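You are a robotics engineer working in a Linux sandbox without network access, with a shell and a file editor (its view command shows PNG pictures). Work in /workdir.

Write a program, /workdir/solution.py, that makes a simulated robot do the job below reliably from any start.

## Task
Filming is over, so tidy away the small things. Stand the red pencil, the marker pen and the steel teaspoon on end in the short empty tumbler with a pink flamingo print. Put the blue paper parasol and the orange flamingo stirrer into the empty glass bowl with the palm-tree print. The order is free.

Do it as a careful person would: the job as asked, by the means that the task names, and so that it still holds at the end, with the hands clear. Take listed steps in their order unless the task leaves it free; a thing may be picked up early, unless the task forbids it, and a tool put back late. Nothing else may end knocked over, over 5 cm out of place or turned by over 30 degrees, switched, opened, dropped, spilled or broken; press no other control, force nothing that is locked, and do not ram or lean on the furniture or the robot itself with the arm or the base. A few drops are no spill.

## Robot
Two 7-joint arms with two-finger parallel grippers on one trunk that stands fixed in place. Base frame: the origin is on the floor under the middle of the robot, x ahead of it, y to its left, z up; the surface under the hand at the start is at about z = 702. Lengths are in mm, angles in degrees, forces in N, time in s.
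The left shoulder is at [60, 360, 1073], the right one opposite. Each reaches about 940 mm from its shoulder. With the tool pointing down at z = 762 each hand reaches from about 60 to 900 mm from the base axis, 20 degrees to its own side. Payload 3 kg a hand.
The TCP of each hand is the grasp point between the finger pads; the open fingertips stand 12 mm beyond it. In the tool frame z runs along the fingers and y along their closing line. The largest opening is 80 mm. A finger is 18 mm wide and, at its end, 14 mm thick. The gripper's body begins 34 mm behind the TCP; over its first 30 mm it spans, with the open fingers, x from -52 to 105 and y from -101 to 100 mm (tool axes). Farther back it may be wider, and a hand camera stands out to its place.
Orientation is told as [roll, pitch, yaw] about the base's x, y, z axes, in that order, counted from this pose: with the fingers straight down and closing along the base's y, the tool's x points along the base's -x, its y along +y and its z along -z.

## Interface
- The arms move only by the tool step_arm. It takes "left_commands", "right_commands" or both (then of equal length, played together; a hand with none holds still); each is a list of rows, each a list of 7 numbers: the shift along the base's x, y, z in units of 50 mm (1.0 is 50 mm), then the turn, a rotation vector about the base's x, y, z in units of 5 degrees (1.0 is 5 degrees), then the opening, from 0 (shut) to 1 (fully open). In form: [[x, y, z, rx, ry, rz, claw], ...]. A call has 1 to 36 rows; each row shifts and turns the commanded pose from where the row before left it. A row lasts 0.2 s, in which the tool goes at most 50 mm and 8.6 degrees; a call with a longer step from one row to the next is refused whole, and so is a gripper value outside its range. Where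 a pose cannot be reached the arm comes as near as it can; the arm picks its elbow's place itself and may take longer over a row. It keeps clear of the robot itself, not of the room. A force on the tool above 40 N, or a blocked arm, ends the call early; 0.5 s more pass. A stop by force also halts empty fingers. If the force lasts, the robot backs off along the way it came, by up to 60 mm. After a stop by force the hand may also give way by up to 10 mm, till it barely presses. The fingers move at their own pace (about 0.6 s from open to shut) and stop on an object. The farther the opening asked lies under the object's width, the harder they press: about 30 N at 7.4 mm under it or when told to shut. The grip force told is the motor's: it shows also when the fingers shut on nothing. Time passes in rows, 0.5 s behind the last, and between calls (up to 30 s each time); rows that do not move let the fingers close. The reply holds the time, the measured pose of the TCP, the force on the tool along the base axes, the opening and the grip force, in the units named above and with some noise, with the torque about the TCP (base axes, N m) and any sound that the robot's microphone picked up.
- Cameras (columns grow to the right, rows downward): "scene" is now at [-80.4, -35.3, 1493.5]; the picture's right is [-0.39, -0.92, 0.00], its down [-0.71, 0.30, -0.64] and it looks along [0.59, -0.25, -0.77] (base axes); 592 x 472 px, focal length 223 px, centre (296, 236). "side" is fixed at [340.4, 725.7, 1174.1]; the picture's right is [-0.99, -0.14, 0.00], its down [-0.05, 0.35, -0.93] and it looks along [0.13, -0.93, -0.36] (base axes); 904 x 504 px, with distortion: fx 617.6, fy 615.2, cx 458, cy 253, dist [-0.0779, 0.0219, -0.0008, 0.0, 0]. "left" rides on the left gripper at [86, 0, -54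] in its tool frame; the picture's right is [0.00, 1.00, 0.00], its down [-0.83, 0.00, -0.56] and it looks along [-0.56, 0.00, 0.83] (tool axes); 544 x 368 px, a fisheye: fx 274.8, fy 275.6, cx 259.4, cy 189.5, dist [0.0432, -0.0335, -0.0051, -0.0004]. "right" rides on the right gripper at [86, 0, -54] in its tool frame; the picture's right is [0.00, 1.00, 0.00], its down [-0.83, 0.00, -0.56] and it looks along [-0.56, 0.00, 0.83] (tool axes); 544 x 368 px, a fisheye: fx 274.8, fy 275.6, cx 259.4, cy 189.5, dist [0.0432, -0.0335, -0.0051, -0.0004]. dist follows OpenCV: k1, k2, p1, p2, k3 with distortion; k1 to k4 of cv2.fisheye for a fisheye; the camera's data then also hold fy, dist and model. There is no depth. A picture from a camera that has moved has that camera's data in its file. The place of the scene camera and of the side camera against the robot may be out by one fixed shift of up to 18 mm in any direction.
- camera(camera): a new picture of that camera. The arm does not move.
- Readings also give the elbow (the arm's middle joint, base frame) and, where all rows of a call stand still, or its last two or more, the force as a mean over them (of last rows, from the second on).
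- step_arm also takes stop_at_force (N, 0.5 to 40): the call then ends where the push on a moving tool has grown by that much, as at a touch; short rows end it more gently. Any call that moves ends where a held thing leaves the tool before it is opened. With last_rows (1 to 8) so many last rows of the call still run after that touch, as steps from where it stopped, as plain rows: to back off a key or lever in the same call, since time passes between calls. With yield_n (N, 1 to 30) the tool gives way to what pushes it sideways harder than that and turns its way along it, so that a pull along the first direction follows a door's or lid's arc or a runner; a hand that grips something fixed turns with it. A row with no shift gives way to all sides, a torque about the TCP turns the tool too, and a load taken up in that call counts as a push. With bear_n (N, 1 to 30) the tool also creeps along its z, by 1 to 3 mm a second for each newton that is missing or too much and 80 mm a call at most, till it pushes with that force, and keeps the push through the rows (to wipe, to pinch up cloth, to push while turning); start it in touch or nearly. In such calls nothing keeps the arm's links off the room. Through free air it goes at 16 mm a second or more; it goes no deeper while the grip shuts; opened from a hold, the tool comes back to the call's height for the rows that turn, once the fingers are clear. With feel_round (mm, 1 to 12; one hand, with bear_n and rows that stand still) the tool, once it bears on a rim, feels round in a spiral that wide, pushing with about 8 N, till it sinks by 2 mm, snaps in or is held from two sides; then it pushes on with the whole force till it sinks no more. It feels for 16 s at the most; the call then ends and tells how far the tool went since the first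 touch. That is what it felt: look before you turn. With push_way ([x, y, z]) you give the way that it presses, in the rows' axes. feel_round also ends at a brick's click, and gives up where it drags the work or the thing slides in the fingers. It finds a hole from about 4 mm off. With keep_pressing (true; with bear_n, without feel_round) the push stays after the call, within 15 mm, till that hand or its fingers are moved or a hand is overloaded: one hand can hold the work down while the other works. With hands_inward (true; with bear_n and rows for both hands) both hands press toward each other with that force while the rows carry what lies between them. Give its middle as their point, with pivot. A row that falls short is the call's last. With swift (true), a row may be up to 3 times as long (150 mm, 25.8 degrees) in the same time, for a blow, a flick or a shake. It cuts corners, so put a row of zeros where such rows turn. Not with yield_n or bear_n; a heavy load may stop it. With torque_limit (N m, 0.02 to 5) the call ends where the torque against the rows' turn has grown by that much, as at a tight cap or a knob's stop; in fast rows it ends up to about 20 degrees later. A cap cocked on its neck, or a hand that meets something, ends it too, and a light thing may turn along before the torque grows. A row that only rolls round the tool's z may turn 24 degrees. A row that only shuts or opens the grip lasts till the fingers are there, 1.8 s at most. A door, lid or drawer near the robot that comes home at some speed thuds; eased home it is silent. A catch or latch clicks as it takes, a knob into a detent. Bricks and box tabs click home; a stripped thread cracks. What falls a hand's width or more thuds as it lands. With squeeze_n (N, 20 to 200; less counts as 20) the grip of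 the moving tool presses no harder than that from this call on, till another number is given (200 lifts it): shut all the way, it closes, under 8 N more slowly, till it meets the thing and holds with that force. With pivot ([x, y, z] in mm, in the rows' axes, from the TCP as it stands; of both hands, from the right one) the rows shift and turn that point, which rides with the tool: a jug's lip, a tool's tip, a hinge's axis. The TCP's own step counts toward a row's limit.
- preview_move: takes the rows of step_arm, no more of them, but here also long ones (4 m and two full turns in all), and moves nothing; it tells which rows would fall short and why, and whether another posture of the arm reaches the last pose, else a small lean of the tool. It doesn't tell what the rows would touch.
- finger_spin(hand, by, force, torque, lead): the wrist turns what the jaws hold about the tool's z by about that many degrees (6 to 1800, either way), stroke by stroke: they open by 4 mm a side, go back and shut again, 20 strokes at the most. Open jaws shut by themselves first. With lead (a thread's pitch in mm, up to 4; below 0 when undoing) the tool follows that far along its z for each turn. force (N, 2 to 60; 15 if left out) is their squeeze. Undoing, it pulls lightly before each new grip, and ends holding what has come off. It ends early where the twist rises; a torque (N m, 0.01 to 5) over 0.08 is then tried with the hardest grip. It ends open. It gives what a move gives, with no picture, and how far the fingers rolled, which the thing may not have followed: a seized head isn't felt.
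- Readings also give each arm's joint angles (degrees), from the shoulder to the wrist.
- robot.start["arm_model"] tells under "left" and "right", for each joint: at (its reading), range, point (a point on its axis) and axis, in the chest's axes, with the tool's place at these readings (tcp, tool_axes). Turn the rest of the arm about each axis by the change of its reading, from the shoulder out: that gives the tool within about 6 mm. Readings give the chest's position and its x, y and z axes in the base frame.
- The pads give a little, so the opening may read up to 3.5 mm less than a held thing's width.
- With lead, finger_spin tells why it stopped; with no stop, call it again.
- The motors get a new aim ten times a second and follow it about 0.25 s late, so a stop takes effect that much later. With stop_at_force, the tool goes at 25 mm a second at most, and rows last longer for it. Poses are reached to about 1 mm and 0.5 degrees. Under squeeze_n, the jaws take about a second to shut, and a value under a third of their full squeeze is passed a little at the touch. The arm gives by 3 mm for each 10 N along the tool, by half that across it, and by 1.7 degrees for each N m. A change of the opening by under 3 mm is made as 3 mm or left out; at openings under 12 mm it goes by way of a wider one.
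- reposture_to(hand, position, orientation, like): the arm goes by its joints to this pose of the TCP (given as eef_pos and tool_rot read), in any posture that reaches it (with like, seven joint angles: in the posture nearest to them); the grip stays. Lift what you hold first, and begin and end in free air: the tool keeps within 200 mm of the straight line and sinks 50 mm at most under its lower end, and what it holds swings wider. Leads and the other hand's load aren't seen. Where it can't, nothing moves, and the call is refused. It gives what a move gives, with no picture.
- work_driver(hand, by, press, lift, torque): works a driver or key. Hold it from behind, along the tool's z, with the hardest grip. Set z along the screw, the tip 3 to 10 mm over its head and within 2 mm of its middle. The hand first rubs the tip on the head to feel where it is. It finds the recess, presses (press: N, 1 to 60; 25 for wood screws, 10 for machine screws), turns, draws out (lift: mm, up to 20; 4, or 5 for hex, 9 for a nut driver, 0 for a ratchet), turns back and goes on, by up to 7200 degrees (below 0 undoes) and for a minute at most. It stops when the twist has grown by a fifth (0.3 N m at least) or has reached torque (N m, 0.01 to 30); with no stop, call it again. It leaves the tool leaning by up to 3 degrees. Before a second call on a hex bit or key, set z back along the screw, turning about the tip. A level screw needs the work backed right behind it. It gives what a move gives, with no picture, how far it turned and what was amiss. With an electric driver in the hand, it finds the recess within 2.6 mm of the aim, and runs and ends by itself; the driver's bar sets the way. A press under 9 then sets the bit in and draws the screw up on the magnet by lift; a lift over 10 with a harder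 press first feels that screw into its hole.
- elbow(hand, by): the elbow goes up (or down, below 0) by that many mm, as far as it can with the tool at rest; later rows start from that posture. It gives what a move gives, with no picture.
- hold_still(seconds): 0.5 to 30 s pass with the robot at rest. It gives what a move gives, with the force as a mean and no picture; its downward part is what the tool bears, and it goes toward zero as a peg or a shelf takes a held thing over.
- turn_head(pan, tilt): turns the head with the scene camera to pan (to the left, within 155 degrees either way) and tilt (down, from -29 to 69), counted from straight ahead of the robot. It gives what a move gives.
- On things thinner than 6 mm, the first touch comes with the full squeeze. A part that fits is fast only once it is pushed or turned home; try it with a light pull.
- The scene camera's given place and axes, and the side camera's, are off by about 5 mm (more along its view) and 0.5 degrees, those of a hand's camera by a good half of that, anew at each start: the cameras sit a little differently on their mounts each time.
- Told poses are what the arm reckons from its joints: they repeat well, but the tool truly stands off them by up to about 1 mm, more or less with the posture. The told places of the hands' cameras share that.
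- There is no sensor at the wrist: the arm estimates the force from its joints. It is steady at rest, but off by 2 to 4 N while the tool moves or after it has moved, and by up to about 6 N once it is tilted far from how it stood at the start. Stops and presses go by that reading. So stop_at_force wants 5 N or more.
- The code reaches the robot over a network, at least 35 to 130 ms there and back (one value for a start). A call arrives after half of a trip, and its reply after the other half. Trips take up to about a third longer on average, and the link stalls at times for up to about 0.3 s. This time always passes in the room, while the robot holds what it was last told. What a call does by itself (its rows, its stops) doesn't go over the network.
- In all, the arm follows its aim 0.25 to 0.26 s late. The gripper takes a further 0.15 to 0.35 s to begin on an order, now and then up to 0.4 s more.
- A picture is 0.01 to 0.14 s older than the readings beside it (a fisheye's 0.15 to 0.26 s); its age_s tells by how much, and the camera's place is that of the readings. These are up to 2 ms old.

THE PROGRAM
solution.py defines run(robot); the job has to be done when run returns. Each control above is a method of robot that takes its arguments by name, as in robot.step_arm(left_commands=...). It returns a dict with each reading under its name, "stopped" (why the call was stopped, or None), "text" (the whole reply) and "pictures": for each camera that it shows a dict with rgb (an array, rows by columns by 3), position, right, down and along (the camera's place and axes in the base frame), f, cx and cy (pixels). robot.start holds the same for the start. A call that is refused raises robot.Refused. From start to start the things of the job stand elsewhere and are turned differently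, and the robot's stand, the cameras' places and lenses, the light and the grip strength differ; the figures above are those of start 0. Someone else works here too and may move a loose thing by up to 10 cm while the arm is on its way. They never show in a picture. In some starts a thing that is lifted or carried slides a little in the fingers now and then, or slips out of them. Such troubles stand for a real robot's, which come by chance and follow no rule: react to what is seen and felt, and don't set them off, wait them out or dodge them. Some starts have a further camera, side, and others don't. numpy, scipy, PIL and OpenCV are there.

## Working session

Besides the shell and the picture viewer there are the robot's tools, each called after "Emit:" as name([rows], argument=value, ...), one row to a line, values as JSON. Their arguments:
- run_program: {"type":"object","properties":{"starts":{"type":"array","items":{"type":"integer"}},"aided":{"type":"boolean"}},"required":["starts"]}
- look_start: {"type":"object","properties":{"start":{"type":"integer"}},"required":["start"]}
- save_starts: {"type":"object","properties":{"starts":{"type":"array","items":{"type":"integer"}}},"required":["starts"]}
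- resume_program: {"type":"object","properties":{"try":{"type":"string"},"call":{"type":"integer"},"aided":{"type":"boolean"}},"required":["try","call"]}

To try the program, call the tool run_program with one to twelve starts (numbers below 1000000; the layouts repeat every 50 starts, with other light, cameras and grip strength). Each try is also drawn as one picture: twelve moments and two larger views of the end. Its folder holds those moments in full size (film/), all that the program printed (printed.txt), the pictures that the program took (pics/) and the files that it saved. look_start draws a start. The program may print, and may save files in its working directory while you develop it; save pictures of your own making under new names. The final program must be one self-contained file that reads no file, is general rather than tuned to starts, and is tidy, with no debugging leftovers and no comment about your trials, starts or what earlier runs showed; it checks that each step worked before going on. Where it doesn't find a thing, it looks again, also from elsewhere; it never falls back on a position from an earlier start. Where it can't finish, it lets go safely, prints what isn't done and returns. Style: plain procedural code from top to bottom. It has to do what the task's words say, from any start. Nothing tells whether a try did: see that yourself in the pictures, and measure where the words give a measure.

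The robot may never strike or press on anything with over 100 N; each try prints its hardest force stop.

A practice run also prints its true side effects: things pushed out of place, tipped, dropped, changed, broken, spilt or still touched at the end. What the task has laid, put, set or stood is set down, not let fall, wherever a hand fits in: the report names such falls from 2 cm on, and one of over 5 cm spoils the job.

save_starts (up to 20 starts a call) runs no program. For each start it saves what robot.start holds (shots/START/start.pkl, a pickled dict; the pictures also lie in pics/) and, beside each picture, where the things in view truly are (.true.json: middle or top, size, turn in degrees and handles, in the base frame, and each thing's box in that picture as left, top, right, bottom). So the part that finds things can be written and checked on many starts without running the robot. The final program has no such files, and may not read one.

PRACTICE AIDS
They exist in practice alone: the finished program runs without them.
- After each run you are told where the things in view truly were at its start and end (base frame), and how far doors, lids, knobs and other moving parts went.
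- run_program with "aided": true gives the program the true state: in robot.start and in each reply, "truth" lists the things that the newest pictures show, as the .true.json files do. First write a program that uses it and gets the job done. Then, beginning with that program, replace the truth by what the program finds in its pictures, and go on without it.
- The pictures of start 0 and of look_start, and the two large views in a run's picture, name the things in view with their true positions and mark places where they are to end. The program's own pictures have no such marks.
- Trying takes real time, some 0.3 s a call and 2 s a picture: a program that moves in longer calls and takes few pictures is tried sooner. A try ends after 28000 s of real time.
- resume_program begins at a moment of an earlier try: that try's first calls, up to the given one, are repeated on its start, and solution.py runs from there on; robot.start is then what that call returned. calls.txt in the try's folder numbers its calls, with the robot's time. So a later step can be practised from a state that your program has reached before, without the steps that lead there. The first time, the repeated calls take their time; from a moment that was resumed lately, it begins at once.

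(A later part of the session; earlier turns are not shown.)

```bash
cd /workdir && cat src/40_arms* src/50_plan*
```

```text
# ---------------------------------------------------------------- the arms' reach and room

def arm_model(start, hand):
    model = start['arm_model'][hand]
    axes, origin = np.array(start['chest axes']).T, np.array(start['chest position'])
    return {'at': np.array(model['at']), 'range': np.array(model['range']),
            'point': np.array(model['point']) @ axes.T + origin, 'axis': unit(model['axis']) @ axes.T,
            'tcp': axes @ model['tcp'] + origin, 'tool': axes @ np.array(model['tool_axes']).T}


def forward(arm, q):
    """For rows of joint angles: the tool's place and axes, and each joint's place and axis."""
    turn, shift = np.tile(np.eye(3), (len(q), 1, 1)), np.zeros((len(q), 3))
    points, axes = [], []
    for j in range(7):
        points.append(turn @ arm['point'][j] + shift)
        axes.append(turn @ arm['axis'][j])
        turn = turn @ rotation(np.outer(q[:, j] - arm['at'][j], arm['axis'][j]))
        shift = points[-1] - turn @ arm['point'][j]
    return turn @ arm['tcp'] + shift, turn @ arm['tool'], np.stack(points, 1), np.stack(axes, 1)


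def inverse(arm, p, R, seed=None):
    """Joint angles for rows of tool poses, and how awkward each is: infinitely, if it is out of reach."""
    low, high = arm['range'][:, 0] + 5, arm['range'][:, 1] - 5
    low[3] = 30
    if seed is None:
        q = np.tile([0., 40, 0, 95, 0, 45, 0], (len(p), 1))
        q[:, 0] = azimuth_of(p - arm['point'][0]) * np.sign(arm['axis'][0, 2])
        _, R1, _, axes = forward(arm, q)
        twist = R1.transpose(0, 2, 1) @ R
        roll = np.degrees(np.arctan2(twist[:, 1, 0] - twist[:, 0, 1], twist[:, 0, 0] + twist[:, 1, 1]))
        q[:, 6] = roll * dot(axes[:, 6], R1[:, :, 2])
        low[6], high[6] = -720, 720
    else:
        q = np.array(np.broadcast_to(seed, (len(p), 7)))
    for step in range(40):
        if step == 18 and seed is None:
            middle = arm['range'][6].mean()
            q[:, 6] = (q[:, 6] - middle + 180) % 360 + middle - 180
            low[6], high[6] = arm['range'][6] + [5, -5]
        p1, R1, points, axes = forward(arm, q)
        miss = np.hstack([p - p1, 200 * np.radians(rotation_vector(R @ R1.transpose(0, 2, 1)))])
        ease = np.where((q <= low) | (q >= high), 0.3, 1) * [1, 1, 0.5, 1, 1, 1, 1]
        J = np.concatenate([np.cross(axes, p1[:, None] - points), 200 * axes], 2) * ease[..., None]
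        change = np.degrees(J @ np.linalg.solve(J.transpose(0, 2, 1) @ J + 60 * np.eye(6), miss[..., None]))[..., 0] * ease
        q = np.clip(q + change / np.maximum(1, np.abs(change).max(1, keepdims=True) / 15), low, high)
    awkward = (1.5 * np.exp(-np.minimum(q - low, high - q) / 10).sum(1) + (q[:, 2] / 50) ** 2 + (q[:, 4] / 110) ** 4)
    return q, np.where(norm(miss) < 1, awkward, np.inf)


def hand_balls(gap):
    """The hand as balls (x, y, z, radius) in the tool's axes; the fingers' balls come first."""
    finger = [(0, 7, 3, 10), (0, 11, -12, 12), (0, 16, -26, 13)] + [(x, y, 9.5, 3) for x in (-7, 7) for y in (2, 12)]
    return np.array([(x, side * (gap / 2 + y), z, radius) for side in (-1, 1) for x, y, z, radius in finger]
                    + [(x, y, -46, 13) for x in (-10, 10) for y in range(-88, 89, 16)]
                    + [(0, y, -76, 32) for y in range(-69, 70, 23)]
                    + [(-36, 0, -56, 20), (-36, 0, -72, 20), (86, 0, -61, 24), (60, 0, -82, 18), (40, 0, -92, 16),
                       (0, 0, -130, 55), (0, 0, -170, 50), (0, 0, -207, 50)]
                    + [(*(60 * direction(a)[:2]), -128, 25) for a in range(0, 360, 45)], float)


def thing_balls(kind):
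    shape = np.array(THINGS[kind]['shape'], float)
    z = np.linspace(shape[0, 0], shape[-1, 0], int(LENGTH[kind] / 6))
    balls = [(0, 0, height, np.interp(height, *shape.T)) for height in z]
    if kind == 'parasol':
        balls += [(*(r * direction(a)[:2]), 93 - r / 3, 4) for r in (10, 20, 30) for a in range(0, 360, 450 // r)]
    return np.array(balls)


def placed(balls, p, R):
    """Balls given in the axes R at p, in the base frame; p and R may be rows."""
    centres = np.asarray(p)[..., None, :] + balls[:, :3] @ np.swapaxes(R, -1, -2)
    return np.concatenate([centres, np.broadcast_to(balls[:, 3:], centres.shape[:-1] + (1,))], -1)


def link_balls(arm, q):
    """The forearm and the wrist as balls."""
    points = forward(arm, q)[2]
    centres = [points[:, 3] + share * (points[:, 4] - points[:, 3]) for share in np.linspace(0, 1, 7)] + [points[:, 6]]
    return np.concatenate([np.stack(centres, 1), np.full((len(q), len(centres), 1), 65.)], -1)


def gaps_to(balls, others):
    distance, nearest = cKDTree(others[:, :3]).query(balls[..., :3], distance_upper_bound=220)
    return np.minimum(distance - np.append(others[:, 3], 0)[nearest], 150) - balls[..., 3]


def room(job, balls, without=None, on_table=0):
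    """For each row of balls, its least gap to anything known; the first on_table balls may touch the table."""
    x, y, z, radius = np.moveaxis(balls, -1, 0)
    gaps = z - job['table'] - radius
    gaps[..., :on_table] = 100
    for beside, top in ((x - PLATFORM[0], PLATFORM[1]), (y - UNSURVEYED[0], job['table'] + UNSURVEYED[1])):
        gaps = np.minimum(gaps, np.hypot(beside.clip(0), (z - top).clip(0)) - radius)
    for name, rim in job['rims'].items():
        beside = norm(balls[..., :2] - rim[:2]) - wall_radius(rim, job['table'], z)
        beside = np.abs(beside + 1.5) - 1.5 if name in OPEN_VESSELS else beside
        gaps = np.minimum(gaps, np.hypot(beside.clip(0), (z - rim[2]).clip(0)) - radius)
    others = [placed(thing_balls(kind), thing['foot'], thing['axes'])
              for kind, thing in job['things'].items() if kind != without]
    for group in others + [job['leaves']]:
        if len(group):
            gaps = np.minimum(gaps, gaps_to(balls, group))
    return gaps.min(-1)


def tightness(gap, least=2., scale=9.):
    """A cost that grows as a gap shrinks, and is infinite under the least gap."""
    return np.where(gap < least, np.inf, 4 * np.exp(-(gap - least).clip(0) / scale))
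# ---------------------------------------------------------------- planning a grip and a place

def pick_rows(table, rows):
    return {name: column[rows] for name, column in table.items()}


def add_reach(job, hand, poses, count):
    """Keeps the cheapest poses that the arm reaches, also at their offsets, with the awkwardness in their cost."""
    arm = job['arms'][hand]
    wrists = poses['p'] - 207 * poses['R'][:, :, 2]
    poses = pick_rows(poses, np.isfinite(poses['cost']) & (norm(wrists - arm['point'][1]) < 800))
    poses = pick_rows(poses, np.argsort(poses['cost'])[:count])
    if len(poses['cost']):
        poses['q'], awkward = inverse(arm, poses['p'], poses['R'])
        poses['cost'] = poses['cost'] + awkward + tightness(room(job, link_balls(arm, poses['q'])), 5, 15)
        poses = pick_rows(poses, np.isfinite(poses['cost']))
    for name in ('before', 'after'):
        if name in poses and len(poses['cost']):
            poses['cost'] = poses['cost'] + 0.3 * inverse(arm, poses['p'] + poses[name], poses['R'], poses['q'])[1]
    order = np.argsort(poses['cost'])
    return pick_rows(poses, order[np.isfinite(poses['cost'][order])])


def fingertip_drop(R, gap):
    """How far the lowest corner of the fingers hangs under the TCP."""
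    return -12 * R[:, 2, 2] + 9 * np.abs(R[:, 2, 0]) + (gap / 2 + 12) * np.abs(R[:, 2, 1])


def grip_axes(axis, side, tilt, flip):
    """Fingers that close across an axis, come from that side and tilt toward the foot; flip -1 turns the camera away."""
    cos, sin = np.cos(np.radians(tilt))[:, None], np.sin(np.radians(tilt))[:, None]
    return frame(-side * cos - axis * sin, flip[:, None] * (side * sin - axis * cos))


def grips(job, thing):
    """The ways to take hold of a thing that have room for the hand, as columns."""
    kind, axis, lying = thing['kind'], thing['axes'][:, 2], thing['where'] == 'table'
    spot, tilt, flip, roll, skew = combinations(
        range(len(GRIPS[kind])), (-45, -35, -25, -12, 0, 12, 25, 35, 45, 60, 75, 82, 90), (1, -1),
        range(-20, 21, 10) if lying else range(-180, 180, 10), (0, -20, 20, -40, 40, -55, 55) if lying else (0,))
    z, width, height, cost = np.array(GRIPS[kind], float)[spot.astype(int)].T[[0, 1, 2, 3 if lying else 4]]
    knob = z > LENGTH[kind]
    side = rotation(np.outer(roll, axis)) @ unit(UP - axis * axis[2] + [1e-3, 0, 0])
    straight = grip_axes(axis, side, tilt, flip)
    R, askew = rotation(side * skew[:, None]) @ straight, np.radians(np.abs(skew))
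    gap = np.where(knob, 16, (width + 20 + 18 * np.sin(askew)) / np.cos(askew)).round()
    middle = along(thing, z) + lying * height[:, None] * UP
    p = middle - np.where(knob, 0, 2)[:, None] * R[:, :, 2]
    raised = (job['table'] + fingertip_drop(R, gap) - p[:, 2]).clip(0) / (-R[:, 2, 2]).clip(0.2)
    bite = middle[:, 2] - job['table'] - (gap + width + 24) / 2 * np.abs(R[:, 2, 1])
    cost = (cost + np.where(knob, ((90 - tilt) / 14) ** 2, (tilt / np.where(raised > 5, 38, 55)) ** 4)
            + (skew / 22) ** 2 + (R[:, 2, 1] / (0.2 if lying else 0.7)) ** 2)
    if kind == 'stirrer' and not lying:
        cost = cost + (width > 10) * 4 * (1 - (R[:, :, 1] @ thing['axes'][:, 1]) ** 2) ** 2
    cost[(bite < 1.5) | (gap > 78) | (knob != (tilt > 65)) | (R[:, 2, 2] > -0.2)] = np.inf
    if thing['where'] in ('glass', 'tumbler'):
        end, way = lower_end(kind, thing['foot'][None], thing['axes'][None])
        lift = np.tile(way * (job['rims'][thing['where']][2] - end[0, 2] + 30), (len(p), 1))
    else:
        lift = 100 * unit(UP - 0.5 * R[:, :, 2])
    found = pick_rows({'p': p - raised[:, None] * R[:, :, 2], 'R': R, 'straight': straight, 'gap': gap, 'width': width,
                       'z': z, 'tilt': tilt, 'flip': flip, 'touch': raised > 0, 'before': -60 * R[:, :, 2],
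                       'after': lift, 'cost': cost}, cost < 14)
    for gap in set(found['gap']):
        rows = pick_rows(found, found['gap'] == gap)
        gaps = [room(job, placed(hand_balls(gap * opening), rows['p'] + back * rows['before'], rows['R']), kind, FINGER_BALLS)
                for opening, back in ((1, 0.5), (1, 0), (0.6, 0), (0.2, 0))]
        found['cost'][found['gap'] == gap] += tightness(np.min(gaps, 0), 2 if lying else 5, 6)
    return found


def hold_of(thing, p, R):
    """A thing's pose in the axes of a tool at p, R."""
    return {'kind': thing['kind'], 'foot': (thing['foot'] - p) @ R, 'axes': R.T @ thing['axes']}


def held_balls(hold):
    return placed(thing_balls(hold['kind']), hold['foot'], hold['axes'])


def stances(job, kind):
    """Good poses for a thing in its vessel: its lower end, the way up along it, and a cost."""
    rim, floor = job['rims'][GOAL[kind]], job['table'] + FLOOR
    leans, backs, sideways = {'parasol': ((25, 35, 45, 55), (30,), (0,)), 'stirrer': ((55,), (40,), (0, -18, 18))}.get(
        kind, ((4, 10, 16, 22), (-8, 0, 8, 15), (0, -12, 12)))
    azimuth, lean, back, aside = combinations(range(0, 360, 15), leans, backs, sideways)
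    ends = [*rim[:2], floor + 1] - direction(azimuth) * back[:, None] + direction(azimuth + 90) * aside[:, None]
    ways = direction(azimuth, lean)
    balls = placed(thing_balls(kind), ends, frame(ways, direction(azimuth + 90)))
    alone = {**job, 'things': {}, 'leaves': []}
    wall = np.min([room(alone, balls[:, 2:] + [0, 0, rise, 0], on_table=99) for rise in (0, 30, 60)], 0)
    crowd = np.min([room({**job, 'rims': {}}, balls + [0, 0, rise, 0], kind, 99) for rise in (0, 20, 40)], 0)
    cost = 0.5 * tightness(wall, 1, 4) + 0.6 * tightness(crowd, -12, 8)
    cost = cost + {'parasol': (55 - lean) / 10, 'stirrer': np.abs(aside) / 40}.get(kind, (22 - lean) / 60)
    best = np.arange(len(cost)).reshape(-1, len(backs) * len(sideways))
    best = best[np.arange(len(best)), cost[best].argmin(1)]
    best = best[np.isfinite(cost[best])]
    return ends[best], ways[best], cost[best]


def places_in_vessel(job, hand, hold, options):
    """Tool poses that put the held thing into its vessel, the best first."""
    kind, (ends, ways, cost) = hold['kind'], options
    end, way = hold['foot'], hold['axes'][:, 2]
    if kind in EITHER_END and -end @ way < LENGTH[kind] / 2:
        end, way = end + LENGTH[kind] * way, -way
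    stance, roll, hang = combinations(range(len(ends)), range(0, 360, 20), (0, 11) if -end @ way < 110 else (0,))
    stance = stance.astype(int)
    R = rotation(ways[stance] * roll[:, None]) @ frame(ways, UP)[stance] @ frame(way, [1, 0, 0.3]).T
    rise = job['rims'][GOAL[kind]][2] + 40 - job['table']
    found = {'p': ends[stance] + np.outer(hang, UP) - R @ end, 'R': R, 'before': np.outer(rise - hang, UP),
             'after': -50 * R[:, :, 2],
             'cost': cost[stance] + hang / 15 + (lean_of(-R[:, :, 2]) / 65) ** 4 + (R[:, 2, 1] / 0.5) ** 2}
    found = pick_rows(found, found['cost'] < 8)
    found['cost'] += tightness(room(job, placed(hand_balls(hold['gap']), found['p'], found['R']), kind), 3, 8)
    return add_reach(job, hand, found, 700)


def places_on_table(job, hand, hold):
    """Tool poses that lay the held thing on a free spot within easy reach of both arms, the best first."""
    kind = hold['kind']
    x, y, azimuth = combinations(np.arange(380, 701, 40), np.arange(-200, 201, 40), range(0, 360, 30))
    ways = direction(azimuth, 70 if kind == 'parasol' else 90)
    R = frame(ways, -UP) @ frame(hold['axes'][:, 2], [0.01, 0, 1]).T
    middles = np.c_[x, y, np.full_like(x, job['table'] + LYING_HEIGHT[kind])]
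    p = middles - R @ along(hold, LENGTH[kind] / 2)
    p[:, 2] = np.maximum(p[:, 2], job['table'] + fingertip_drop(R, hold['gap']))
    cost = (tightness(room(job, placed(held_balls(hold), p, R), kind, 999), 15, 40) + 0.5 * ways[:, 0]
            + tightness(room(job, placed(hand_balls(40), p, R), kind, FINGER_BALLS), 5) + np.hypot(x - 520, y) / 200)
    cost[np.any((middles[:, :2] < job['corners'][0] + 90) | (middles[:, :2] > job['corners'][1] - 90), 1)] = np.inf
    return add_reach(job, hand, {'p': p, 'R': R, 'before': np.tile(90 * UP, (len(p), 1)), 'after': -50 * R[:, :, 2],
                                 'cost': cost}, 400)


def plan_move(job, thing):
    """The best hand and grip to bring a thing to its vessel, or else to a handier spot on the table."""
    kind, plans = thing['kind'], []
    found, options = grips(job, thing), stances(job, kind)
    for hand in HANDS:
        reached, tried = add_reach(job, hand, found, 2500), set()
        for row in range(len(reached['cost'])):
            grip = {**pick_rows(reached, row), 'hand': hand}
            grip['hold'] = {**hold_of(thing, grip['p'], grip['straight']), 'gap': grip['width'] + 14}
            if row == 0:
                plans.append({**grip, 'goal': 'table', 'total': grip['cost'] + 7 + 4 * job['shifts'][kind]})
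            family = grip['z'], grip['tilt'], grip['flip']
            hanging = max(grip['z'], LENGTH[kind] - grip['z']) if kind in EITHER_END else grip['z']
            if family in tried or hanging < 88 or len(tried) >= 12 or grip['cost'] > min(p['total'] for p in plans) - 1:
                continue
            tried.add(family)
            places = places_in_vessel(job, hand, grip['hold'], options)
            if len(places['cost']):
                plans.append({**grip, 'goal': GOAL[kind], 'total': grip['cost'] + places['cost'][0]})
    return min(plans, key=lambda plan: plan['total'], default=None)


def plan_rake(job, thing):
    """A way to hook shut fingers behind a lying thing that no grip reaches, and to draw it toward a shoulder."""
    kind, plans = thing['kind'], []
    z, beyond, turn, tilt, spin = combinations(np.linspace(8, LENGTH[kind] - 8, 9), (12, 6, 0), range(-45, 46, 15),
                                               (0, 15, 25, 35, 45), (0, 180))
    for hand in HANDS:
        outward = azimuth_of(along(thing, z) - job['arms'][hand]['point'][0])
        R, radius = tool_pose(outward + turn, tilt, spin), np.interp(z, *np.array(THINGS[kind]['shape']).T)
        p = along(thing, z) + direction(outward + turn) * (beyond * (radius + 7) / 12)[:, None]
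        p[:, 2] = job['table'] + fingertip_drop(R, 0)
        stroke = -90 * direction(outward + turn / 2)
        gaps = np.min([room(job, placed(hand_balls(0), p + share * stroke, R), kind, FINGER_BALLS) for share in (0, 0.3, 0.6, 1)], 0)
        cost = tightness(gaps, 3) + (12 - beyond) / 8 + 2 * np.abs(direction(outward + turn) @ thing['axes'][:, 2]) ** 2
        found = add_reach(job, hand, {'p': p, 'R': R, 'before': np.tile(60 * UP, (len(p), 1)), 'after': stroke, 'cost': cost}, 2000)
        if len(found['cost']):
            plans.append({**pick_rows(found, 0), 'hand': hand, 'goal': 'nearer'})
    return min(plans, key=lambda plan: plan['cost'], default=None)
```

```bash
cd /workdir && cat src/60_move* src/70_know*
```

```text
# ---------------------------------------------------------------- moving and looking

def pose(job, hand):
    now = job['now']
    return (np.array(now[hand + '_eef_pos'], float),
            Rotation.from_euler('xyz', now[hand + '_tool_rot'], degrees=True).as_matrix() @ TOOL_DOWN)


def joints(job, hand):
    return np.array(job['now'][hand + '_joint angles'], float)


def other(hand):
    return HANDS[1 - HANDS.index(hand)]


def follow(job, hand, path, pace=30., rest=0, **options):
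    """Goes through the poses at pace mm a row; tells whether the tool got to the last one."""
    (p0, R0), rows, claw = pose(job, hand), [], float(job['gap'][hand]) / 80
    for p, R in path:
        shift, turn = p - p0, rotation_vector(R @ R0.T)
        count = int(max(1, np.ceil(norm(shift) / pace), np.ceil(norm(turn) / min(8, pace / 3))))
        rows += [[*map(float, shift / count / 50), *map(float, turn / count / 5), claw]] * count
        p0, R0 = p, R
    rows += [[0] * 6 + [claw]] * rest
    for first in range(0, len(rows), 36):
        job['now'] = job['robot'].step_arm(**{hand + '_commands': rows[first:first + 36]}, **options)
        if job['now']['stopped']:
            note(job, hand, 'STOP', job['now']['stopped'][:110], 'short', (p0 - pose(job, hand)[0]).round(1))
            return False
    p, R = pose(job, hand)
    if norm(p - p0) > 3 or norm(rotation_vector(R @ R0.T)) > 2: note(job, hand, 'OFF', (p - p0).round(1), norm(rotation_vector(R @ R0.T)).round(1), joints(job, hand))
    return norm(p - p0) < 3 and norm(rotation_vector(R @ R0.T)) < 2


def shift(job, hand, by, pace=20., **options):
    p, R = pose(job, hand)
    return follow(job, hand, [(p + by, R)], pace, **options)


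def set_gap(job, hand, gap):
    """Moves the fingers, waits for them, and gives the opening that they reach."""
    job['gap'][hand] = gap
    follow(job, hand, [], rest=5)
    return job['now'][hand + '_finger_gap']


def release(job, hand, where):
    """Notes that the held thing has left the hand, and where it is to be looked for."""
    hold, (p, R) = job['hold'][hand], pose(job, hand)
    job['things'][hold['kind']] = {'kind': hold['kind'], 'where': where, 'foot': p + R @ hold['foot'],
                                   'axes': R @ hold['axes'], 'seen': False}
    job['hold'][hand] = None


def holding(job, hand):
    """Whether the fingers still stand on the thing that they took."""
    hold, (p, R) = job['hold'][hand], pose(job, hand)
    if hold and job['now'][hand + '_finger_gap'] < 0.6:
        ends = p + along(hold, np.array([0, LENGTH[hold['kind']]])) @ R.T
        note(job, 'LOST', hold['kind'], p.round())
        release(job, hand, vessel_at(job, ends[ends[:, 2].argmin()]))
    return job['hold'][hand] is not None


def load_balls(job, hand):
    """The hand and what it holds."""
    hold = job['hold'][hand]
    return np.vstack([hand_balls(max(job['gap'][hand], 20))] + ([held_balls(hold)] if hold else []))


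def arm_balls(job, hand, tool_balls):
    """An arm as it stands now, with these balls at its tool."""
    return np.vstack([placed(tool_balls, *pose(job, hand)), link_balls(job['arms'][hand], joints(job, hand)[None])[0]])


def arm_room(job, hand, p, R, q):
    """For rows of poses, the least gap from this arm to the things, and to the other arm less a margin."""
    second = arm_balls(job, other(hand), load_balls(job, other(hand)))
    if job['hold'][other(hand)]:
        second = np.vstack([second, second - [0, 0, 60, 0], second - [0, 0, 125, 0]])
    balls = np.concatenate([placed(load_balls(job, hand), p, R), link_balls(job['arms'][hand], q)], 1)
    return np.minimum(room(job, balls), gaps_to(balls, second).min(-1) - 30)


def route(job, hand, p, R, q):
    """Poses that turn all joints evenly to q, raised in the middle as far as it takes; and how much room they lack."""
    arm, q0, (p0, R0), routes = job['arms'][hand], joints(job, hand), pose(job, hand), []
    share = np.linspace(0, 1, int(max(np.abs(q - q0).max() / 6, norm(p - p0) / 35)) + 4)
    angles = q0 + np.outer(share, q - q0)
    even, turns = forward(arm, angles)[:2]
    even += np.outer(1 - share, p0 - even[0]) + np.outer(share, p - even[-1])
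    turns[0], turns[-1] = R0, R
    gaps = arm_room(job, hand, even, turns, angles)
    wanted = np.minimum(30, np.minimum(gaps[0] + 0.1 * norm(even - p0), gaps[-1] + 0.1 * norm(even - p)) - 3)
    for height, steep in ((0, 1), (40, 4), (80, 4), (130, 5), (190, 6), (100, 30), (200, 30)):
        path = even + np.outer(height * np.clip(steep * np.minimum(share, 1 - share), 0, 1), UP)
        reached, awkward = inverse(arm, path, turns, angles) if height else (angles, np.zeros(1))
        lack = (wanted - arm_room(job, hand, path, turns, reached)).max().clip(0) + 18 * np.isinf(awkward[1:-1]).any()
        routes.append((list(zip(path[1:], turns[1:])), lack))
        if lack == 0:
            break
    return min(routes, key=lambda found: found[1])


def travel(job, hand, p, R, q):
    """Goes through free air to a pose, and tries again from where it is if it falls short; a slip ends it."""
    held = holding(job, hand)
    for _ in range(3):
        path, lack = route(job, hand, p, R, q)
        note(job, hand, 'route lacks', round(lack, 1)) if lack > 8 else None
        arrived = lack < 22 and follow(job, hand, path, 28 if held else 42, rest=2)
        if holding(job, hand) != held:
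            return False
        if arrived:
            return True
        shift(job, hand, 40 * UP)
    return False


def go_to(job, hand, p, R):
    q, awkward = inverse(job['arms'][hand], np.array([p], float), R[None])
    return np.isfinite(awkward[0]) and travel(job, hand, np.array(p, float), R, q[0])


def park(job, hand):
    side = 1 if hand == 'left' else -1
    spot = np.array([380., 560 * side, job['table'] + 380])
    return norm(pose(job, hand)[0] - spot) < 10 or go_to(job, hand, spot, tool_pose(20 * side, 0))


def in_the_way(job, hand):
    """The other arm, as what a hand's camera can't see through."""
    return arm_balls(job, other(hand), hand_balls(job['now'][other(hand) + '_finger_gap']))


def photograph(job, hand):
    fingers = placed(hand_balls(job['now'][hand + '_finger_gap'])[:FINGER_BALLS] + [0, 0, 0, 3], *pose(job, hand))
    picture = job['robot'].camera(camera=hand)['pictures'][hand]
    return blanked(make_view(picture, hand, job['mount'][hand]), np.vstack([fingers, in_the_way(job, hand)]))


def look_at(job, hand, points, unlike=(), facing=None):
    """A picture of a row of points: square to the row, from another side than the unlike views, and along facing."""
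    azimuth, lean, distance, spin = combinations(range(0, 360, 20), (3, 20, 35, 50, 62), (230, 290, 380), range(0, 360, 60))
    target, back = points.mean(0), direction(azimuth, lean)
    eyes, R = target + back * distance[:, None], tool_pose(azimuth + 180, lean, spin) @ rotation([0, 15, 0])
    p = eyes - R @ CAMERA
    cost = (distance / 75 + (lean / 60) ** 2 + (lean_of(-R[:, :, 2]) / 60) ** 4 + (norm(p - pose(job, hand)[0]) / 500) ** 2
            + 3 * (back @ unit(points[-1] - points[0])) ** 4 + 8 * hidden(eyes, points, in_the_way(job, hand)).mean(1))
    for view in unlike:
        cost += 5 * ramp(back @ unit(view['position'] - target), 0.7, 0.95)
    if facing is not None:
        cost += 4 * ramp(np.abs(back @ facing), 0.7, 0.1)
    cost[placed(hand_balls(job['gap'][hand]), p, R)[..., 2].min(1) < job['table'] + 130] = np.inf
    found = add_reach(job, hand, {'p': p, 'R': R, 'cost': cost}, 700)
    if len(found['cost']):
        found['cost'] += (np.abs(found['q'] - joints(job, hand)).max(1) / 120
                          + tightness(arm_room(job, hand, found['p'], found['R'], found['q']), 25, 15))
        for _ in range(8):
            best = pick_rows(found, found['cost'].argmin())
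            if np.isfinite(best['cost']) and route(job, hand, best['p'], best['R'], best['q'])[1] < 5:
                note(job, 'look', hand, 'cost %.1f' % best['cost']) if best['cost'] > 11 else None
                travel(job, hand, best['p'], best['R'], best['q'])
                break
            found['cost'][np.abs(found['q'] - best['q']).max(1) < 35] += 20
    return photograph(job, hand)


def nearer_hand(point):
    return 'left' if point[1] > -60 else 'right'
# ---------------------------------------------------------------- keeping track of the things

def survey(job):
    """Pictures of the whole table from both hands."""
    views = []
    for hand in HANDS:
        park(job, other(hand))
        job['gap'][hand] = 80
        for x, y, height, azimuth, tilt, spin in SURVEY[hand]:
            go_to(job, hand, [x, y, job['table'] + height], tool_pose(azimuth, tilt, spin))
            views.append(photograph(job, hand))
    return views


def map_vessels(job, views):
    """Finds all vessels and foliage, and among the vessels the two that the task names."""
    table = job['table']
    found = find_rims(views, *(TABLE_SEARCH + [[50, -40], [-20, -40]]), table + np.arange(66, 125, 4), np.arange(28, 120, 2.))
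    rims = [rim for score, rim in found if score > 0.22]
    job['leaves'], job['rims'], job['things'] = find_leaves(views, table, rims), dict(enumerate(rims)), {}
    for name, (radius, height, colour) in VESSELS.items():
        fits = {}
        for key, rim in job['rims'].items():
            if abs(rim[3] - radius) < 6 and abs(rim[2] - table - height) < 10:
                printed, filled = print_and_filling(views, rim, table, colour)
                fits[key] = ramp(printed, 0.003, 0.012) - filled
        if fits and max(fits.values()) > 0.45:
            job['rims'][name] = np.r_[job['rims'].pop(max(fits, key=fits.get))[:2], table + height, radius]


def track_vessel(job, name, views):
    """Follows a vessel, and what is in it, to where the views show it; gives how far that is, or None if they don't."""
    rim = job['rims'][name]
    found = find_rims(best_views(views, rim[:3], 4), rim[:2] - 125, rim[:2] + 125, [rim[2]], [0.988 * rim[3] - 0.5])
    found = [(score - norm(new[:2] - rim[:2]) / 2000, new) for score, new in found[:4]
             if not any(overlap(new, rest) for key, rest in job['rims'].items() if key != name)]
    score, new = max(found, key=lambda pair: pair[0], default=(0, rim))
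    moved = np.r_[new[:2] - rim[:2], 0]
    note(job, 'track', name, round(score, 2), moved.round(1)[:2]) if score < 0.2 or norm(moved) > 5 else None
    if score < (0.14 if norm(moved) < 8 else 0.2):
        return None
    rim[:2] = new[:2]
    for thing in job['things'].values():
        if thing['where'] == name:
            thing['foot'] = thing['foot'] + moved
    return norm(moved)


def vessel_at(job, point):
    for name in OPEN_VESSELS:
        rim = job['rims'].get(name)
        if rim is not None and norm(point[:2] - rim[:2]) < rim[3] and point[2] < rim[2] + 10:
            return name
    return 'table'


def known_balls(job):
    """The things that have been seen and the tumbler's rim, all of which could be taken for steel."""
    balls = [placed(thing_balls(kind) + [0, 0, 0, 1], thing['foot'], thing['axes'])
             for kind, thing in job['things'].items() if thing['seen']]
    if 'tumbler' in job['rims']:
        rim = job['rims']['tumbler']
        balls.append(np.c_[rim[:3] + (rim[3] - 1) * direction(np.arange(0, 360, 3)), np.full(120, 1.5)])
    return np.vstack(balls + [np.zeros((1, 4))])


def recognise(job, kind, views, low, high, expected, least):
    """Finds a thing in a stretch of the table, lying or in a vessel, and keeps its pose; None if it isn't seen."""
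    table, low, high = job['table'], np.maximum(low, job['area'][0]), np.minimum(high, job['area'][1])
    job['things'].pop(kind, None)
    if np.any(high - low < 10):
        return None
    if kind == 'teaspoon':
        views = [blanked(view, known_balls(job)) for view in views]
    if kind == 'parasol':
        fits = [find_parasol(views, table, low, high)]
        expected = fits[0]['where'] = vessel_at(job, along(fits[0], 20))
    else:
        fits = [find_leaning(kind, name, views, table, rim) for name, rim in job['rims'].items()
                if (name == expected or name in VESSELS) and np.all((rim[:2] > low - 30) & (rim[:2] < high + 30))]
        if kind in GOAL:
            taken = list(job['rims'].values()) + job['ruled_out'][kind]
            fits.append(find_lying(kind, views, table, low, high, taken))
    for fit in fits:
        fit.update(seen=True, merit=fit['score'] + 0.35 * (fit['where'] == expected != 'table' or kind == 'parasol'))
    best = max(fits, key=lambda fit: fit['merit'], default=None)
    note(job, 'rec', kind, *['%.3s %.2f' % (f['where'], f['score']) for f in fits], *([along(best, LENGTH[kind] / 2).round(), best['axes'][:, 2].round(2)] if best else []))
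    if best and best['merit'] > least:
        job['things'][kind] = best
    return job['things'].get(kind)


def map_glass(job, views):
    """Finds the tall glass that the parasol stands in, and the straw that is to stay there."""
    spot = along(job['things']['parasol'], 40)
    rims = find_rims(best_views(views, spot, 5), spot - 45, spot + 45, spot[2] + np.arange(10, 65, 2), np.arange(26, 42, 2.))
    job['rims']['glass'] = rims[0][1] + [0, 0, 1, 1] if rims else np.r_[spot[:2], spot[2] + 40, 40]
    job['things']['parasol']['where'] = 'glass'
    note(job, 'glass', job['rims']['glass'].round(1))
    recognise(job, 'straw', views, spot[:2] - 40, spot[:2] + 40, 'glass', 0.9)


def take_stock(job, views):
    """Finds the vessels, and every thing whose place isn't known."""
    if any(name not in job['rims'] or track_vessel(job, name, views) is None for name in VESSELS):
        map_vessels(job, views)
    for kind in sorted(GOAL, key=lambda kind: kind == 'teaspoon'):
        if kind not in job['things']:
            expected = GOAL[kind] if kind in job['put_in'] else 'glass' if kind == 'stirrer' else 'table'
            thing = recognise(job, kind, views, *job['area'], expected, 0.5 if expected == 'table' else 0.6)
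            if kind == 'parasol' and thing and 'glass' not in job['rims'] and thing['foot'][2] > job['table'] + 30:
                map_glass(job, views)


def look_for(job, kind):
    """Takes a close look where a thing is thought to be, then farther round; gives the thing as it is seen, or None."""
    thing = job['things'][kind]
    where, spot = thing['where'], along(thing, LENGTH[kind] / 2)
    points = along(thing, LENGTH[kind] * np.linspace(0.7 if where == 'glass' else 0, 1, 5))
    if where == 'table' and not thing['seen']:
        points = np.array([[*spot[:2], job['table']]])
    hand, views, found = nearer_hand(spot), [], None
    park(job, other(hand))
    if where == 'table':
        del job['things'][kind]
    for count, reach in ((2 if where == 'table' else 3, 125), (4, 125), (6, 250)):
        while len(views) < count:
            views.append(look_at(job, hand, points, views))
        for name in OPEN_VESSELS:
            if name == where or name in VESSELS and norm(job['rims'][name][:2] - spot[:2]) < 150:
                track_vessel(job, name, views)
        if found := recognise(job, kind, views, spot[:2] - reach, spot[:2] + reach, where, 0.64):
            break
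    if not found and where == 'table' and thing['seen']:
        job['ruled_out'][kind].append(np.r_[spot, 50])
    if found and found['where'] != 'table':
        look_at_neighbours(job, found, views)
    return found


def look_at_neighbours(job, thing, views):
    """Updates the other things in a thing's vessel, which it may have nudged."""
    spot = job['rims'][thing['where']][:2]
    for kind in ('straw', 'parasol', 'marker', 'pencil', 'teaspoon'):
        known = job['things'].get(kind)
        if known and known is not thing and known['where'] == thing['where']:
            job['things'][kind] = recognise(job, kind, views, spot - 110, spot + 110, known['where'], 0.68) or known


def still_there(job, hand, thing):
    """Whether the hand's camera, from where it is, shows the thing in the place that is known for it."""
    views, feet, axes = [photograph(job, hand)], thing['foot'][None], thing['axes'][None]
    fits = [fit_pose(thing['kind'], where, views, feet, axes, [(1.5, 1.5, 0), (0, 0, 1)], 1)
            for where in (thing['where'], 'hand')]
    best = max(fits, key=lambda fit: fit['score'])
    note(job, 'pregrip', round(best['score'], 2), (along(best, 70) - along(thing, 70)).round(1)) if best['score'] < 0.7 or norm(best['foot'] - thing['foot']) > 5 else None
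    return best['score'] > (0.55 if thing['where'] == 'table' else 0.3) and norm(best['foot'] - thing['foot']) < 9


def check_hold(job, hand, views):
    """Measures whether the thing has swung or slid in the fingers, and keeps its new pose if the views leave no doubt."""
    hold, (p, R) = job['hold'][hand], pose(job, hand)
    kind, way = hold['kind'], hold['axes'][:, 2]
    swing, slide = combinations(np.arange(-60, 61, 1.5), range(-30, 31, 3))
    turns = rotation(np.outer(swing, [0, 1, 0]))
    feet, axes = turns @ hold['foot'] + slide[:, None] * (turns @ way), turns @ hold['axes']

    def allowed(feet, axes):
        feet, ways = (feet - p) @ R, axes[:, :, 2] @ R
        off_pads = norm(np.cross(feet, ways)) - norm(np.cross(hold['foot'], way)) - 4
        strayed = np.maximum(norm(feet - hold['foot']), norm(feet - hold['foot'] + LENGTH[kind] * (ways - way)))
        return -0.02 * off_pads.clip(0) - 0.5 * np.abs(ways[:, 1]) - 0.008 * (strayed - 3).clip(0, 15)

    fit = fit_pose(kind, 'hand', views, p + feet @ R.T, R @ axes, [(2, 2, 2), (2, 2, 2)], len(views), allowed)
    note(job, 'hold', kind, '%.2f' % fit['score'], (along(hold_of(fit, p, R), np.array([0, LENGTH[kind]])) - along(hold, np.array([0, LENGTH[kind]]))).round().astype(int).tolist(), 'gap', job['now'][hand + '_finger_gap'])
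    if fit['score'] > 0.3:
        hold.update(hold_of(fit, p, R))
```

```bash
cd /workdir && cat src/80_job* src/90_debug*; cat dev/ld.py dev/t_h.py dev/ed.py dev/log.sh dev/build.py
```

```text
# ---------------------------------------------------------------- picking up and putting down

def lower(job, hand, p, R, slack):
    """Feels its way to a pose; gives how far short of it something stopped the tool."""
    short = norm(pose(job, hand)[0] - p)
    for _ in range(3):
        before = short
        follow(job, hand, [(p, R)], 3 if short < 25 else 5, stop_at_force=6)
        short = norm(pose(job, hand)[0] - p)
        if short <= slack or before - short < 4:
            break
    return short


def stand_before(job, hand, target):
    """Goes to the pose from which a grip or a place is approached."""
    p, R = target['p'] + target['before'], target['R']
    return travel(job, hand, p, R, inverse(job['arms'][hand], p[None], R[None], target['q'])[0][0])


def pick_up(job, thing, plan):
    """Grips a thing and lifts it; tells whether it is in the hand."""
    hand, kind, p, R = plan['hand'], thing['kind'], plan['p'], plan['R']
    job['gap'][hand] = plan['gap']
    if not stand_before(job, hand, plan):
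        return False
    if not still_there(job, hand, thing) and job['doubts'][kind] < 3:
        job['doubts'][kind] += 1
        return False
    follow(job, hand, [(p + 0.3 * plan['before'], R)], 14)
    slack = 3 + 4 * plan['touch']
    if lower(job, hand, p - 3 * UP * plan['touch'], R, slack) <= slack:
        width = set_gap(job, hand, 0)
        note(job, 'grip', kind, width, 'for', plan['width'], (pose(job, hand)[0] - p).round(1))
        if 0.6 < width < plan['width'] + 5:
            job['hold'][hand] = {**plan['hold'], 'gap': width + 14}
            del job['things'][kind]
            for share, pace in ((0.15, 6), (0.85, 16)):
                if holding(job, hand):
                    shift(job, hand, share * plan['after'], pace)
            return holding(job, hand)
        set_gap(job, hand, plan['gap'])
    note(job, 'NO GRIP', (pose(job, hand)[0] - p).round(1))
    follow(job, hand, [(p + plan['before'], R)], 14)
    return False


def let_go(job, hand, place, where):
    """Opens the fingers a little, draws them back and lifts the hand away."""
    if holding(job, hand):
        release(job, hand, where)
    set_gap(job, hand, max(14, job['now'][hand + '_finger_gap'] + 12))
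    p, R = pose(job, hand)
    follow(job, hand, [(p + place['after'], R), (p + place['after'] + 60 * UP, R)], 14)


def watch_hold(job, hand):
    """Looks with the other hand at the held thing and the vessel under it; tells whether the vessel is seen."""
    hold, (p, R), views = job['hold'][hand], pose(job, hand), []
    name = GOAL[hold['kind']]
    points = np.vstack([p + along(hold, np.linspace(0, LENGTH[hold['kind']], 7)) @ R.T,
                        job['rims'][name][:3] - np.outer([0, 20, 40], UP)])
    for _ in range(3):
        views.append(look_at(job, other(hand), points[np.argsort(points[:, 2])], views, R[:, 1]))
        if track_vessel(job, name, views[-1:]) is not None:
            check_hold(job, hand, [views[-1], photograph(job, hand)])
            return True
    return False


def set_down_inside(job, hand, place):
    """Lowers the held thing into its vessel and lets go; lifts it again if it is blocked or the vessel has gone."""
    kind = job['hold'][hand]['kind']
    shift(job, hand, -22 * UP, 12)
    short = lower(job, hand, place['p'], place['R'], 15)
    note(job, 'lowered, short', round(short, 1))
    if not holding(job, hand) or short < 18 and (track_vessel(job, GOAL[kind], [photograph(job, other(hand))]) or 0) < 12:
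        let_go(job, hand, place, GOAL[kind])
        job['put_in'].add(kind)
    else:
        follow(job, hand, [(place['p'] + place['before'], place['R'])], 10)


def put_in_vessel(job, hand):
    """Holds the thing over its vessel till a look shows that nothing has changed much, then sets it down inside."""
    hold, checked, descents = job['hold'][hand], None, 0
    for _ in range(7):
        places = places_in_vessel(job, hand, hold, stances(job, hold['kind']))
        if not len(places['cost']):
            return
        change = np.abs(places['q'] - checked['q']).max(1) if checked else np.full(len(places['cost']), 99)
        best = np.argmin(places['cost'] + (change / 8).clip(0, 3))
        place = pick_rows(places, best)
        note(job, 'place', hold['kind'], 'cost %.1f tilt %d az %d change %d' % (place['cost'], lean_of(-place['R'][:, 2]), azimuth_of(place['R'][:, 2]), change[best])) if change[best] > 8 else None
        if change[best] >= 12:
            park(job, other(hand))
        if not stand_before(job, hand, place):
            return
        if change[best] < 12:
            set_down_inside(job, hand, place)
            descents += 1
        if not holding(job, hand) or descents == 3 or not watch_hold(job, hand):
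            return
        checked = place


def put_on_table(job, hand):
    """Lays the held thing on a free spot of the table."""
    park(job, other(hand))
    job['shifts'][job['hold'][hand]['kind']] += 1
    places = places_on_table(job, hand, job['hold'][hand])
    for row in range(0, min(len(places['cost']), 40), 10):
        place = pick_rows(places, row)
        if holding(job, hand) and stand_before(job, hand, place):
            shift(job, hand, -50 * UP, 16)
            lower(job, hand, place['p'], place['R'], 5)
            let_go(job, hand, place, 'table')


def rake(job, thing, plan):
    """Draws a thing nearer with shut fingers."""
    hand, p, R = plan['hand'], plan['p'], plan['R']
    job['gap'][hand] = 0
    if stand_before(job, hand, plan) and shift(job, hand, -35 * UP, 14):
        if lower(job, hand, p - 2 * UP, R, 8) < 16:
            shift(job, hand, plan['after'] + 0.7 * UP, 6)
            thing.update(foot=thing['foot'] + plan['after'] / 2, seen=False)
        shift(job, hand, 90 * UP)


def move_once(job, thing):
    """One attempt to bring a thing to its vessel, or nearer to it."""
    plan = plan_move(job, thing) or thing['where'] == 'table' and plan_rake(job, thing)
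    note(job, 'PLAN', thing['kind'], *([plan['hand'], plan['goal']] + ['%s %.3g' % (k, plan[k]) for k in ('cost', 'total', 'z', 'tilt', 'flip', 'gap') if k in plan] if plan else ['NONE']))
    if not plan:
        return
    hand = plan['hand']
    park(job, other(hand))
    if plan['goal'] == 'nearer':
        rake(job, thing, plan)
    elif pick_up(job, thing, plan):
        if plan['goal'] != 'table':
            put_in_vessel(job, hand)
        if holding(job, hand):
            put_on_table(job, hand)


# ---------------------------------------------------------------- the job

def is_done(job, kind):
    thing = job['things'].get(kind)
    return bool(thing) and thing['seen'] and thing['where'] == GOAL[kind]


def put_away(job, kind):
    """Looks and moves in turn, till a look shows the thing in its vessel or doesn't show it at all."""
    for moves_left in range(7, -1, -1):
        if kind not in job['things'] or not look_for(job, kind) or is_done(job, kind) or not moves_left:
            return
        move_once(job, job['things'][kind])


def tidy(job):
    first = [photograph(job, hand) for hand in HANDS]
    views = survey(job)
    job['mount'], job['table'], job['corners'] = calibrate(views + first)
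    job['area'] = np.clip(job['corners'] + [[-120, -120], [120, 60]], *TABLE_SEARCH)
    for rounds_left in range(3, -1, -1):
        take_stock(job, views)
        for kind in GOAL:
            if all(name in job['rims'] for name in VESSELS) and not any(job['hold'].values()) and not is_done(job, kind):
                put_away(job, kind)
        if all(is_done(job, kind) for kind in GOAL) or any(job['hold'].values()) or not rounds_left:
            return
        views = survey(job)


def clear_hands(job):
    """Sets down whatever is still held, and takes both hands out of the way."""
    for hand in HANDS:
        if holding(job, hand):
            put_on_table(job, hand)
    for hand in HANDS:
        park(job, hand)


def run(robot):
    warnings.simplefilter('ignore')
    job = {'robot': robot, 'now': robot.start, 'arms': {hand: arm_model(robot.start, hand) for hand in HANDS},
           'gap': dict.fromkeys(HANDS, 80), 'hold': dict.fromkeys(HANDS), 'mount': dict.fromkeys(HANDS, np.zeros(6)),
           'table': NOMINAL_TABLE, 'rims': {}, 'things': {}, 'leaves': [], 'put_in': set(),
           'shifts': dict.fromkeys(GOAL, 0), 'doubts': dict.fromkeys(GOAL, 0), 'ruled_out': {kind: [] for kind in GOAL}}
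    try:
        tidy(job)
    except robot.Refused as refusal:
        print('The robot refused a call:', refusal)
    clear_hands(job)
    left = [f'the {kind} is not seen in the {GOAL[kind]}' for kind in GOAL if not is_done(job, kind)]
    print('Not done: ' + ', '.join(left) if left else 'All put away.')

import copy as _copy, pickle as _pickle
_LOG = []
_N = [0]
def note(job, *words):
    print('%4.0f' % job['now']['t'] if 'now' in job else '', *[w.tolist() if isinstance(w, np.generic) else w for w in words])
def _snap(job):
    return _copy.deepcopy({k: ({a: b for a, b in v.items() if a not in ('pictures', 'arm_model', 'text')} if k == 'now' else v) for k, v in job.items() if k != 'robot'})
def _ids(x):
    if isinstance(x, dict) and 'rgb' in x: return ('view', x['id'])
    if isinstance(x, (list, tuple)): return [_ids(y) for y in x]
    return _copy.deepcopy(x)
def _logged(name):
    inner = globals()[name]
    def outer(job, *a, **k):
        entry = {'name': name, 'job': _snap(job), 'args': _ids(a), 'kw': _ids(k), 'pic': _N[0]}
        _LOG.append(entry)
        out = inner(job, *a, **k)
        entry['out'] = _ids(out)
        return out
    globals()[name] = outer
class _Robot:
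    def __init__(self, robot): self._r = robot
    def __getattr__(self, name): return getattr(self._r, name)
    def camera(self, **k):
        out = self._r.camera(**k)
        _N[0] += 1
        self._truth = out.get('truth')
        _LOG.append({'name': 'truth', 'pic': _N[0], 'truth': out.get('truth')})
        return out
_blanked = blanked
def blanked(view, balls):
    fresh = 'id' not in view
    view = _blanked(view, balls)
    if fresh:
        view['id'] = _N[0]
        if _N[0]: _LOG.append({'name': 'view', 'pic': _N[0], 'hand': view['hand'], 'balls': balls})
    return view
_run = run
def run(robot):
    for name in ('recognise', 'check_hold', 'track_vessel', 'pick_up', 'still_there', 'map_vessels', 'plan_move', 'let_go'):
        if name in globals(): _logged(name)
    try:
        _run(_Robot(robot))
    finally:
        _pickle.dump(_LOG, open('log.pkl', 'wb'))
import glob,pickle,sys,time,numpy as np,os
np.set_printoptions(precision=2,suppress=True,linewidth=200)
sys.path.insert(0,'/workdir/dev')
from mont import mont
for f in sorted(glob.glob('/workdir/src/*.py')): exec(compile(open(f).read(),f,'exec'))
warnings.simplefilter('ignore')
def truth_of(t):
    T={}
    for x in t:
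        if x['name']=='flamingo tumbler' and x['centre'][0]>900: continue
        T[x['name']]=x
    return T
def tool_of(c):
    A=np.array([c['right'],c['down'],c['along']]).T;B=np.array([[0,1,0],[-.83,0,-.56],[-.56,0,.83]]).T
    R=A@np.linalg.inv(B);return np.array(c['position'])-R@CAMERA,R
import cam
class Run:
    def __init__(s,d):
        s.d=d if os.path.isdir(d) else glob.glob('/workdir/runs/'+d+'*')[0]
        s.log=pickle.load(open(s.d+'/log.pkl','rb'));s.files=sorted(f for f in glob.glob(s.d+'/pics/*.png') if not os.path.basename(f).startswith('000'))
        s.vs={e['pic']:e for e in s.log if e['name']=='view'};s.truth={e['pic']:truth_of(e['truth'] or []) for e in s.log if e['name']=='truth'}
        s.mount=[e for e in s.log if 'job' in e][-1]['job']['mount'];s.cache={}
    def view(s,i):
        if i not in s.cache:
            e=s.vs[i];s.cache[i]=blanked(make_view(cam.load(s.files[i-1]),e['hand'],s.mount[e['hand']]),e['balls']);s.cache[i]['id']=i
        return s.cache[i]
    def un(s,x):
        if isinstance(x,tuple) and len(x)==2 and isinstance(x[0],str) and x[0]=='view': return s.view(x[1])
        if isinstance(x,list): return [s.un(y) for y in x]
        return x
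    def calls(s,name): return [e for e in s.log if e['name']==name]
    def true(s,kind,pic):
        for i in range(pic,0,-1):
            if NAMES[kind] in s.truth[i]: return s.truth[i][NAMES[kind]]
NAMES={'pencil':'pencil','marker':'marker pen','teaspoon':'teaspoon','parasol':'paper cocktail parasol','stirrer':'flamingo stirrer','tumbler':'flamingo tumbler','bowl':'medium palm-print bowl'}
def surveys(only=None):
    for f in sorted(glob.glob('/workdir/runs/00[78]_*/survey.pkl')):
        n=int(f.split('start')[1].split('/')[0])
        if only and n not in only: continue
        v,t,s=pickle.load(open(f,'rb'))
        views=[blanked(make_view(c,h,np.zeros(6)),placed(hand_balls(80)[:14]+[0,0,0,3],*tool_of(c))) for h,c in v]
        cf=f[:-4]+'_cal2.pkl'
        if os.path.exists(cf):
            e,z,c=pickle.load(open(cf,'rb'))
            for w in views: mounted(w,e[w['hand']])
        else:
            t0=time.time();e,z,c=calibrate(views);print(n,z,c.round().tolist(),time.time()-t0);pickle.dump((e,z,c),open(cf,'wb'))
        s['corners']=c
        yield n,views,z,truth_of(t),s
import sys;sys.path.insert(0,'dev')
from ld import *
import io,contextlib,copy
for d in sys.argv[1:]:
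    r=Run(d)
    for e in r.calls('check_hold'):
        if e['pic']>100: continue
        hand=e['args'][0];views=r.un(e['args'][1]);out=[]
        for sw,sl in ((0,0),(12,0),(-20,8),(0,-15)):
            job=copy.deepcopy(e['job']);hold=job['hold'][hand];k=hold['kind'];p,R=pose(job,hand);t=r.true(k,e['pic'])
            T=rotation([0,sw,0]);hold['foot']=T@(hold['foot']+sl*hold['axes'][:,2]);hold['axes']=T@hold['axes']
            e0=norm(p+R@along(hold,LENGTH[k]/2)-t['centre']);buf=io.StringIO()
            with contextlib.redirect_stdout(buf): check_hold(job,hand,views)
            out.append('%2d>%2d (%s)'%(e0,norm(p+R@along(hold,LENGTH[k]/2)-t['centre']),buf.getvalue().split()[3]))
        print(d[-2:],e['pic'],k[:4],*out)
def sub(f,a,b,n=1):
    f='/workdir/'+f;s=open(f).read(); assert s.count(a)>=1,(f,a); open(f,'w').write(s.replace(a,b,n))
def cut(f,a,b,new):
    f='/workdir/'+f;s=open(f).read(); i=s.index(a); j=s.index(b,i) if b else len(s); open(f,'w').write(s[:i]+new+s[j:])
#!/bin/bash
sed 's/the force on the tool changed by as much as was asked; the commanded pose now.* short/F/; s/stopped in row//; s/(\(left\|right\) hand)://' runs/$1/printed.txt | grep -v "STOP  [4-6]  F \[.*-[34]\.[0-9]*\]" | sed -n "${2:-1},${3:-999}p" | cut -c1-140
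import glob,sys,re
final='final' in sys.argv
parts=[open(f).read().strip('\n') for f in sorted(glob.glob('/workdir/src/*.py')) if not(final and 'debug' in f)]
s='\n\n\n'.join(parts)+'\n'
if final: s=''.join(l for l in s.splitlines(True) if 'note(job' not in l)
compile(s,'solution.py','exec');open('/workdir/solution.py','w').write(s);print(len(s.splitlines()),'lines')
```

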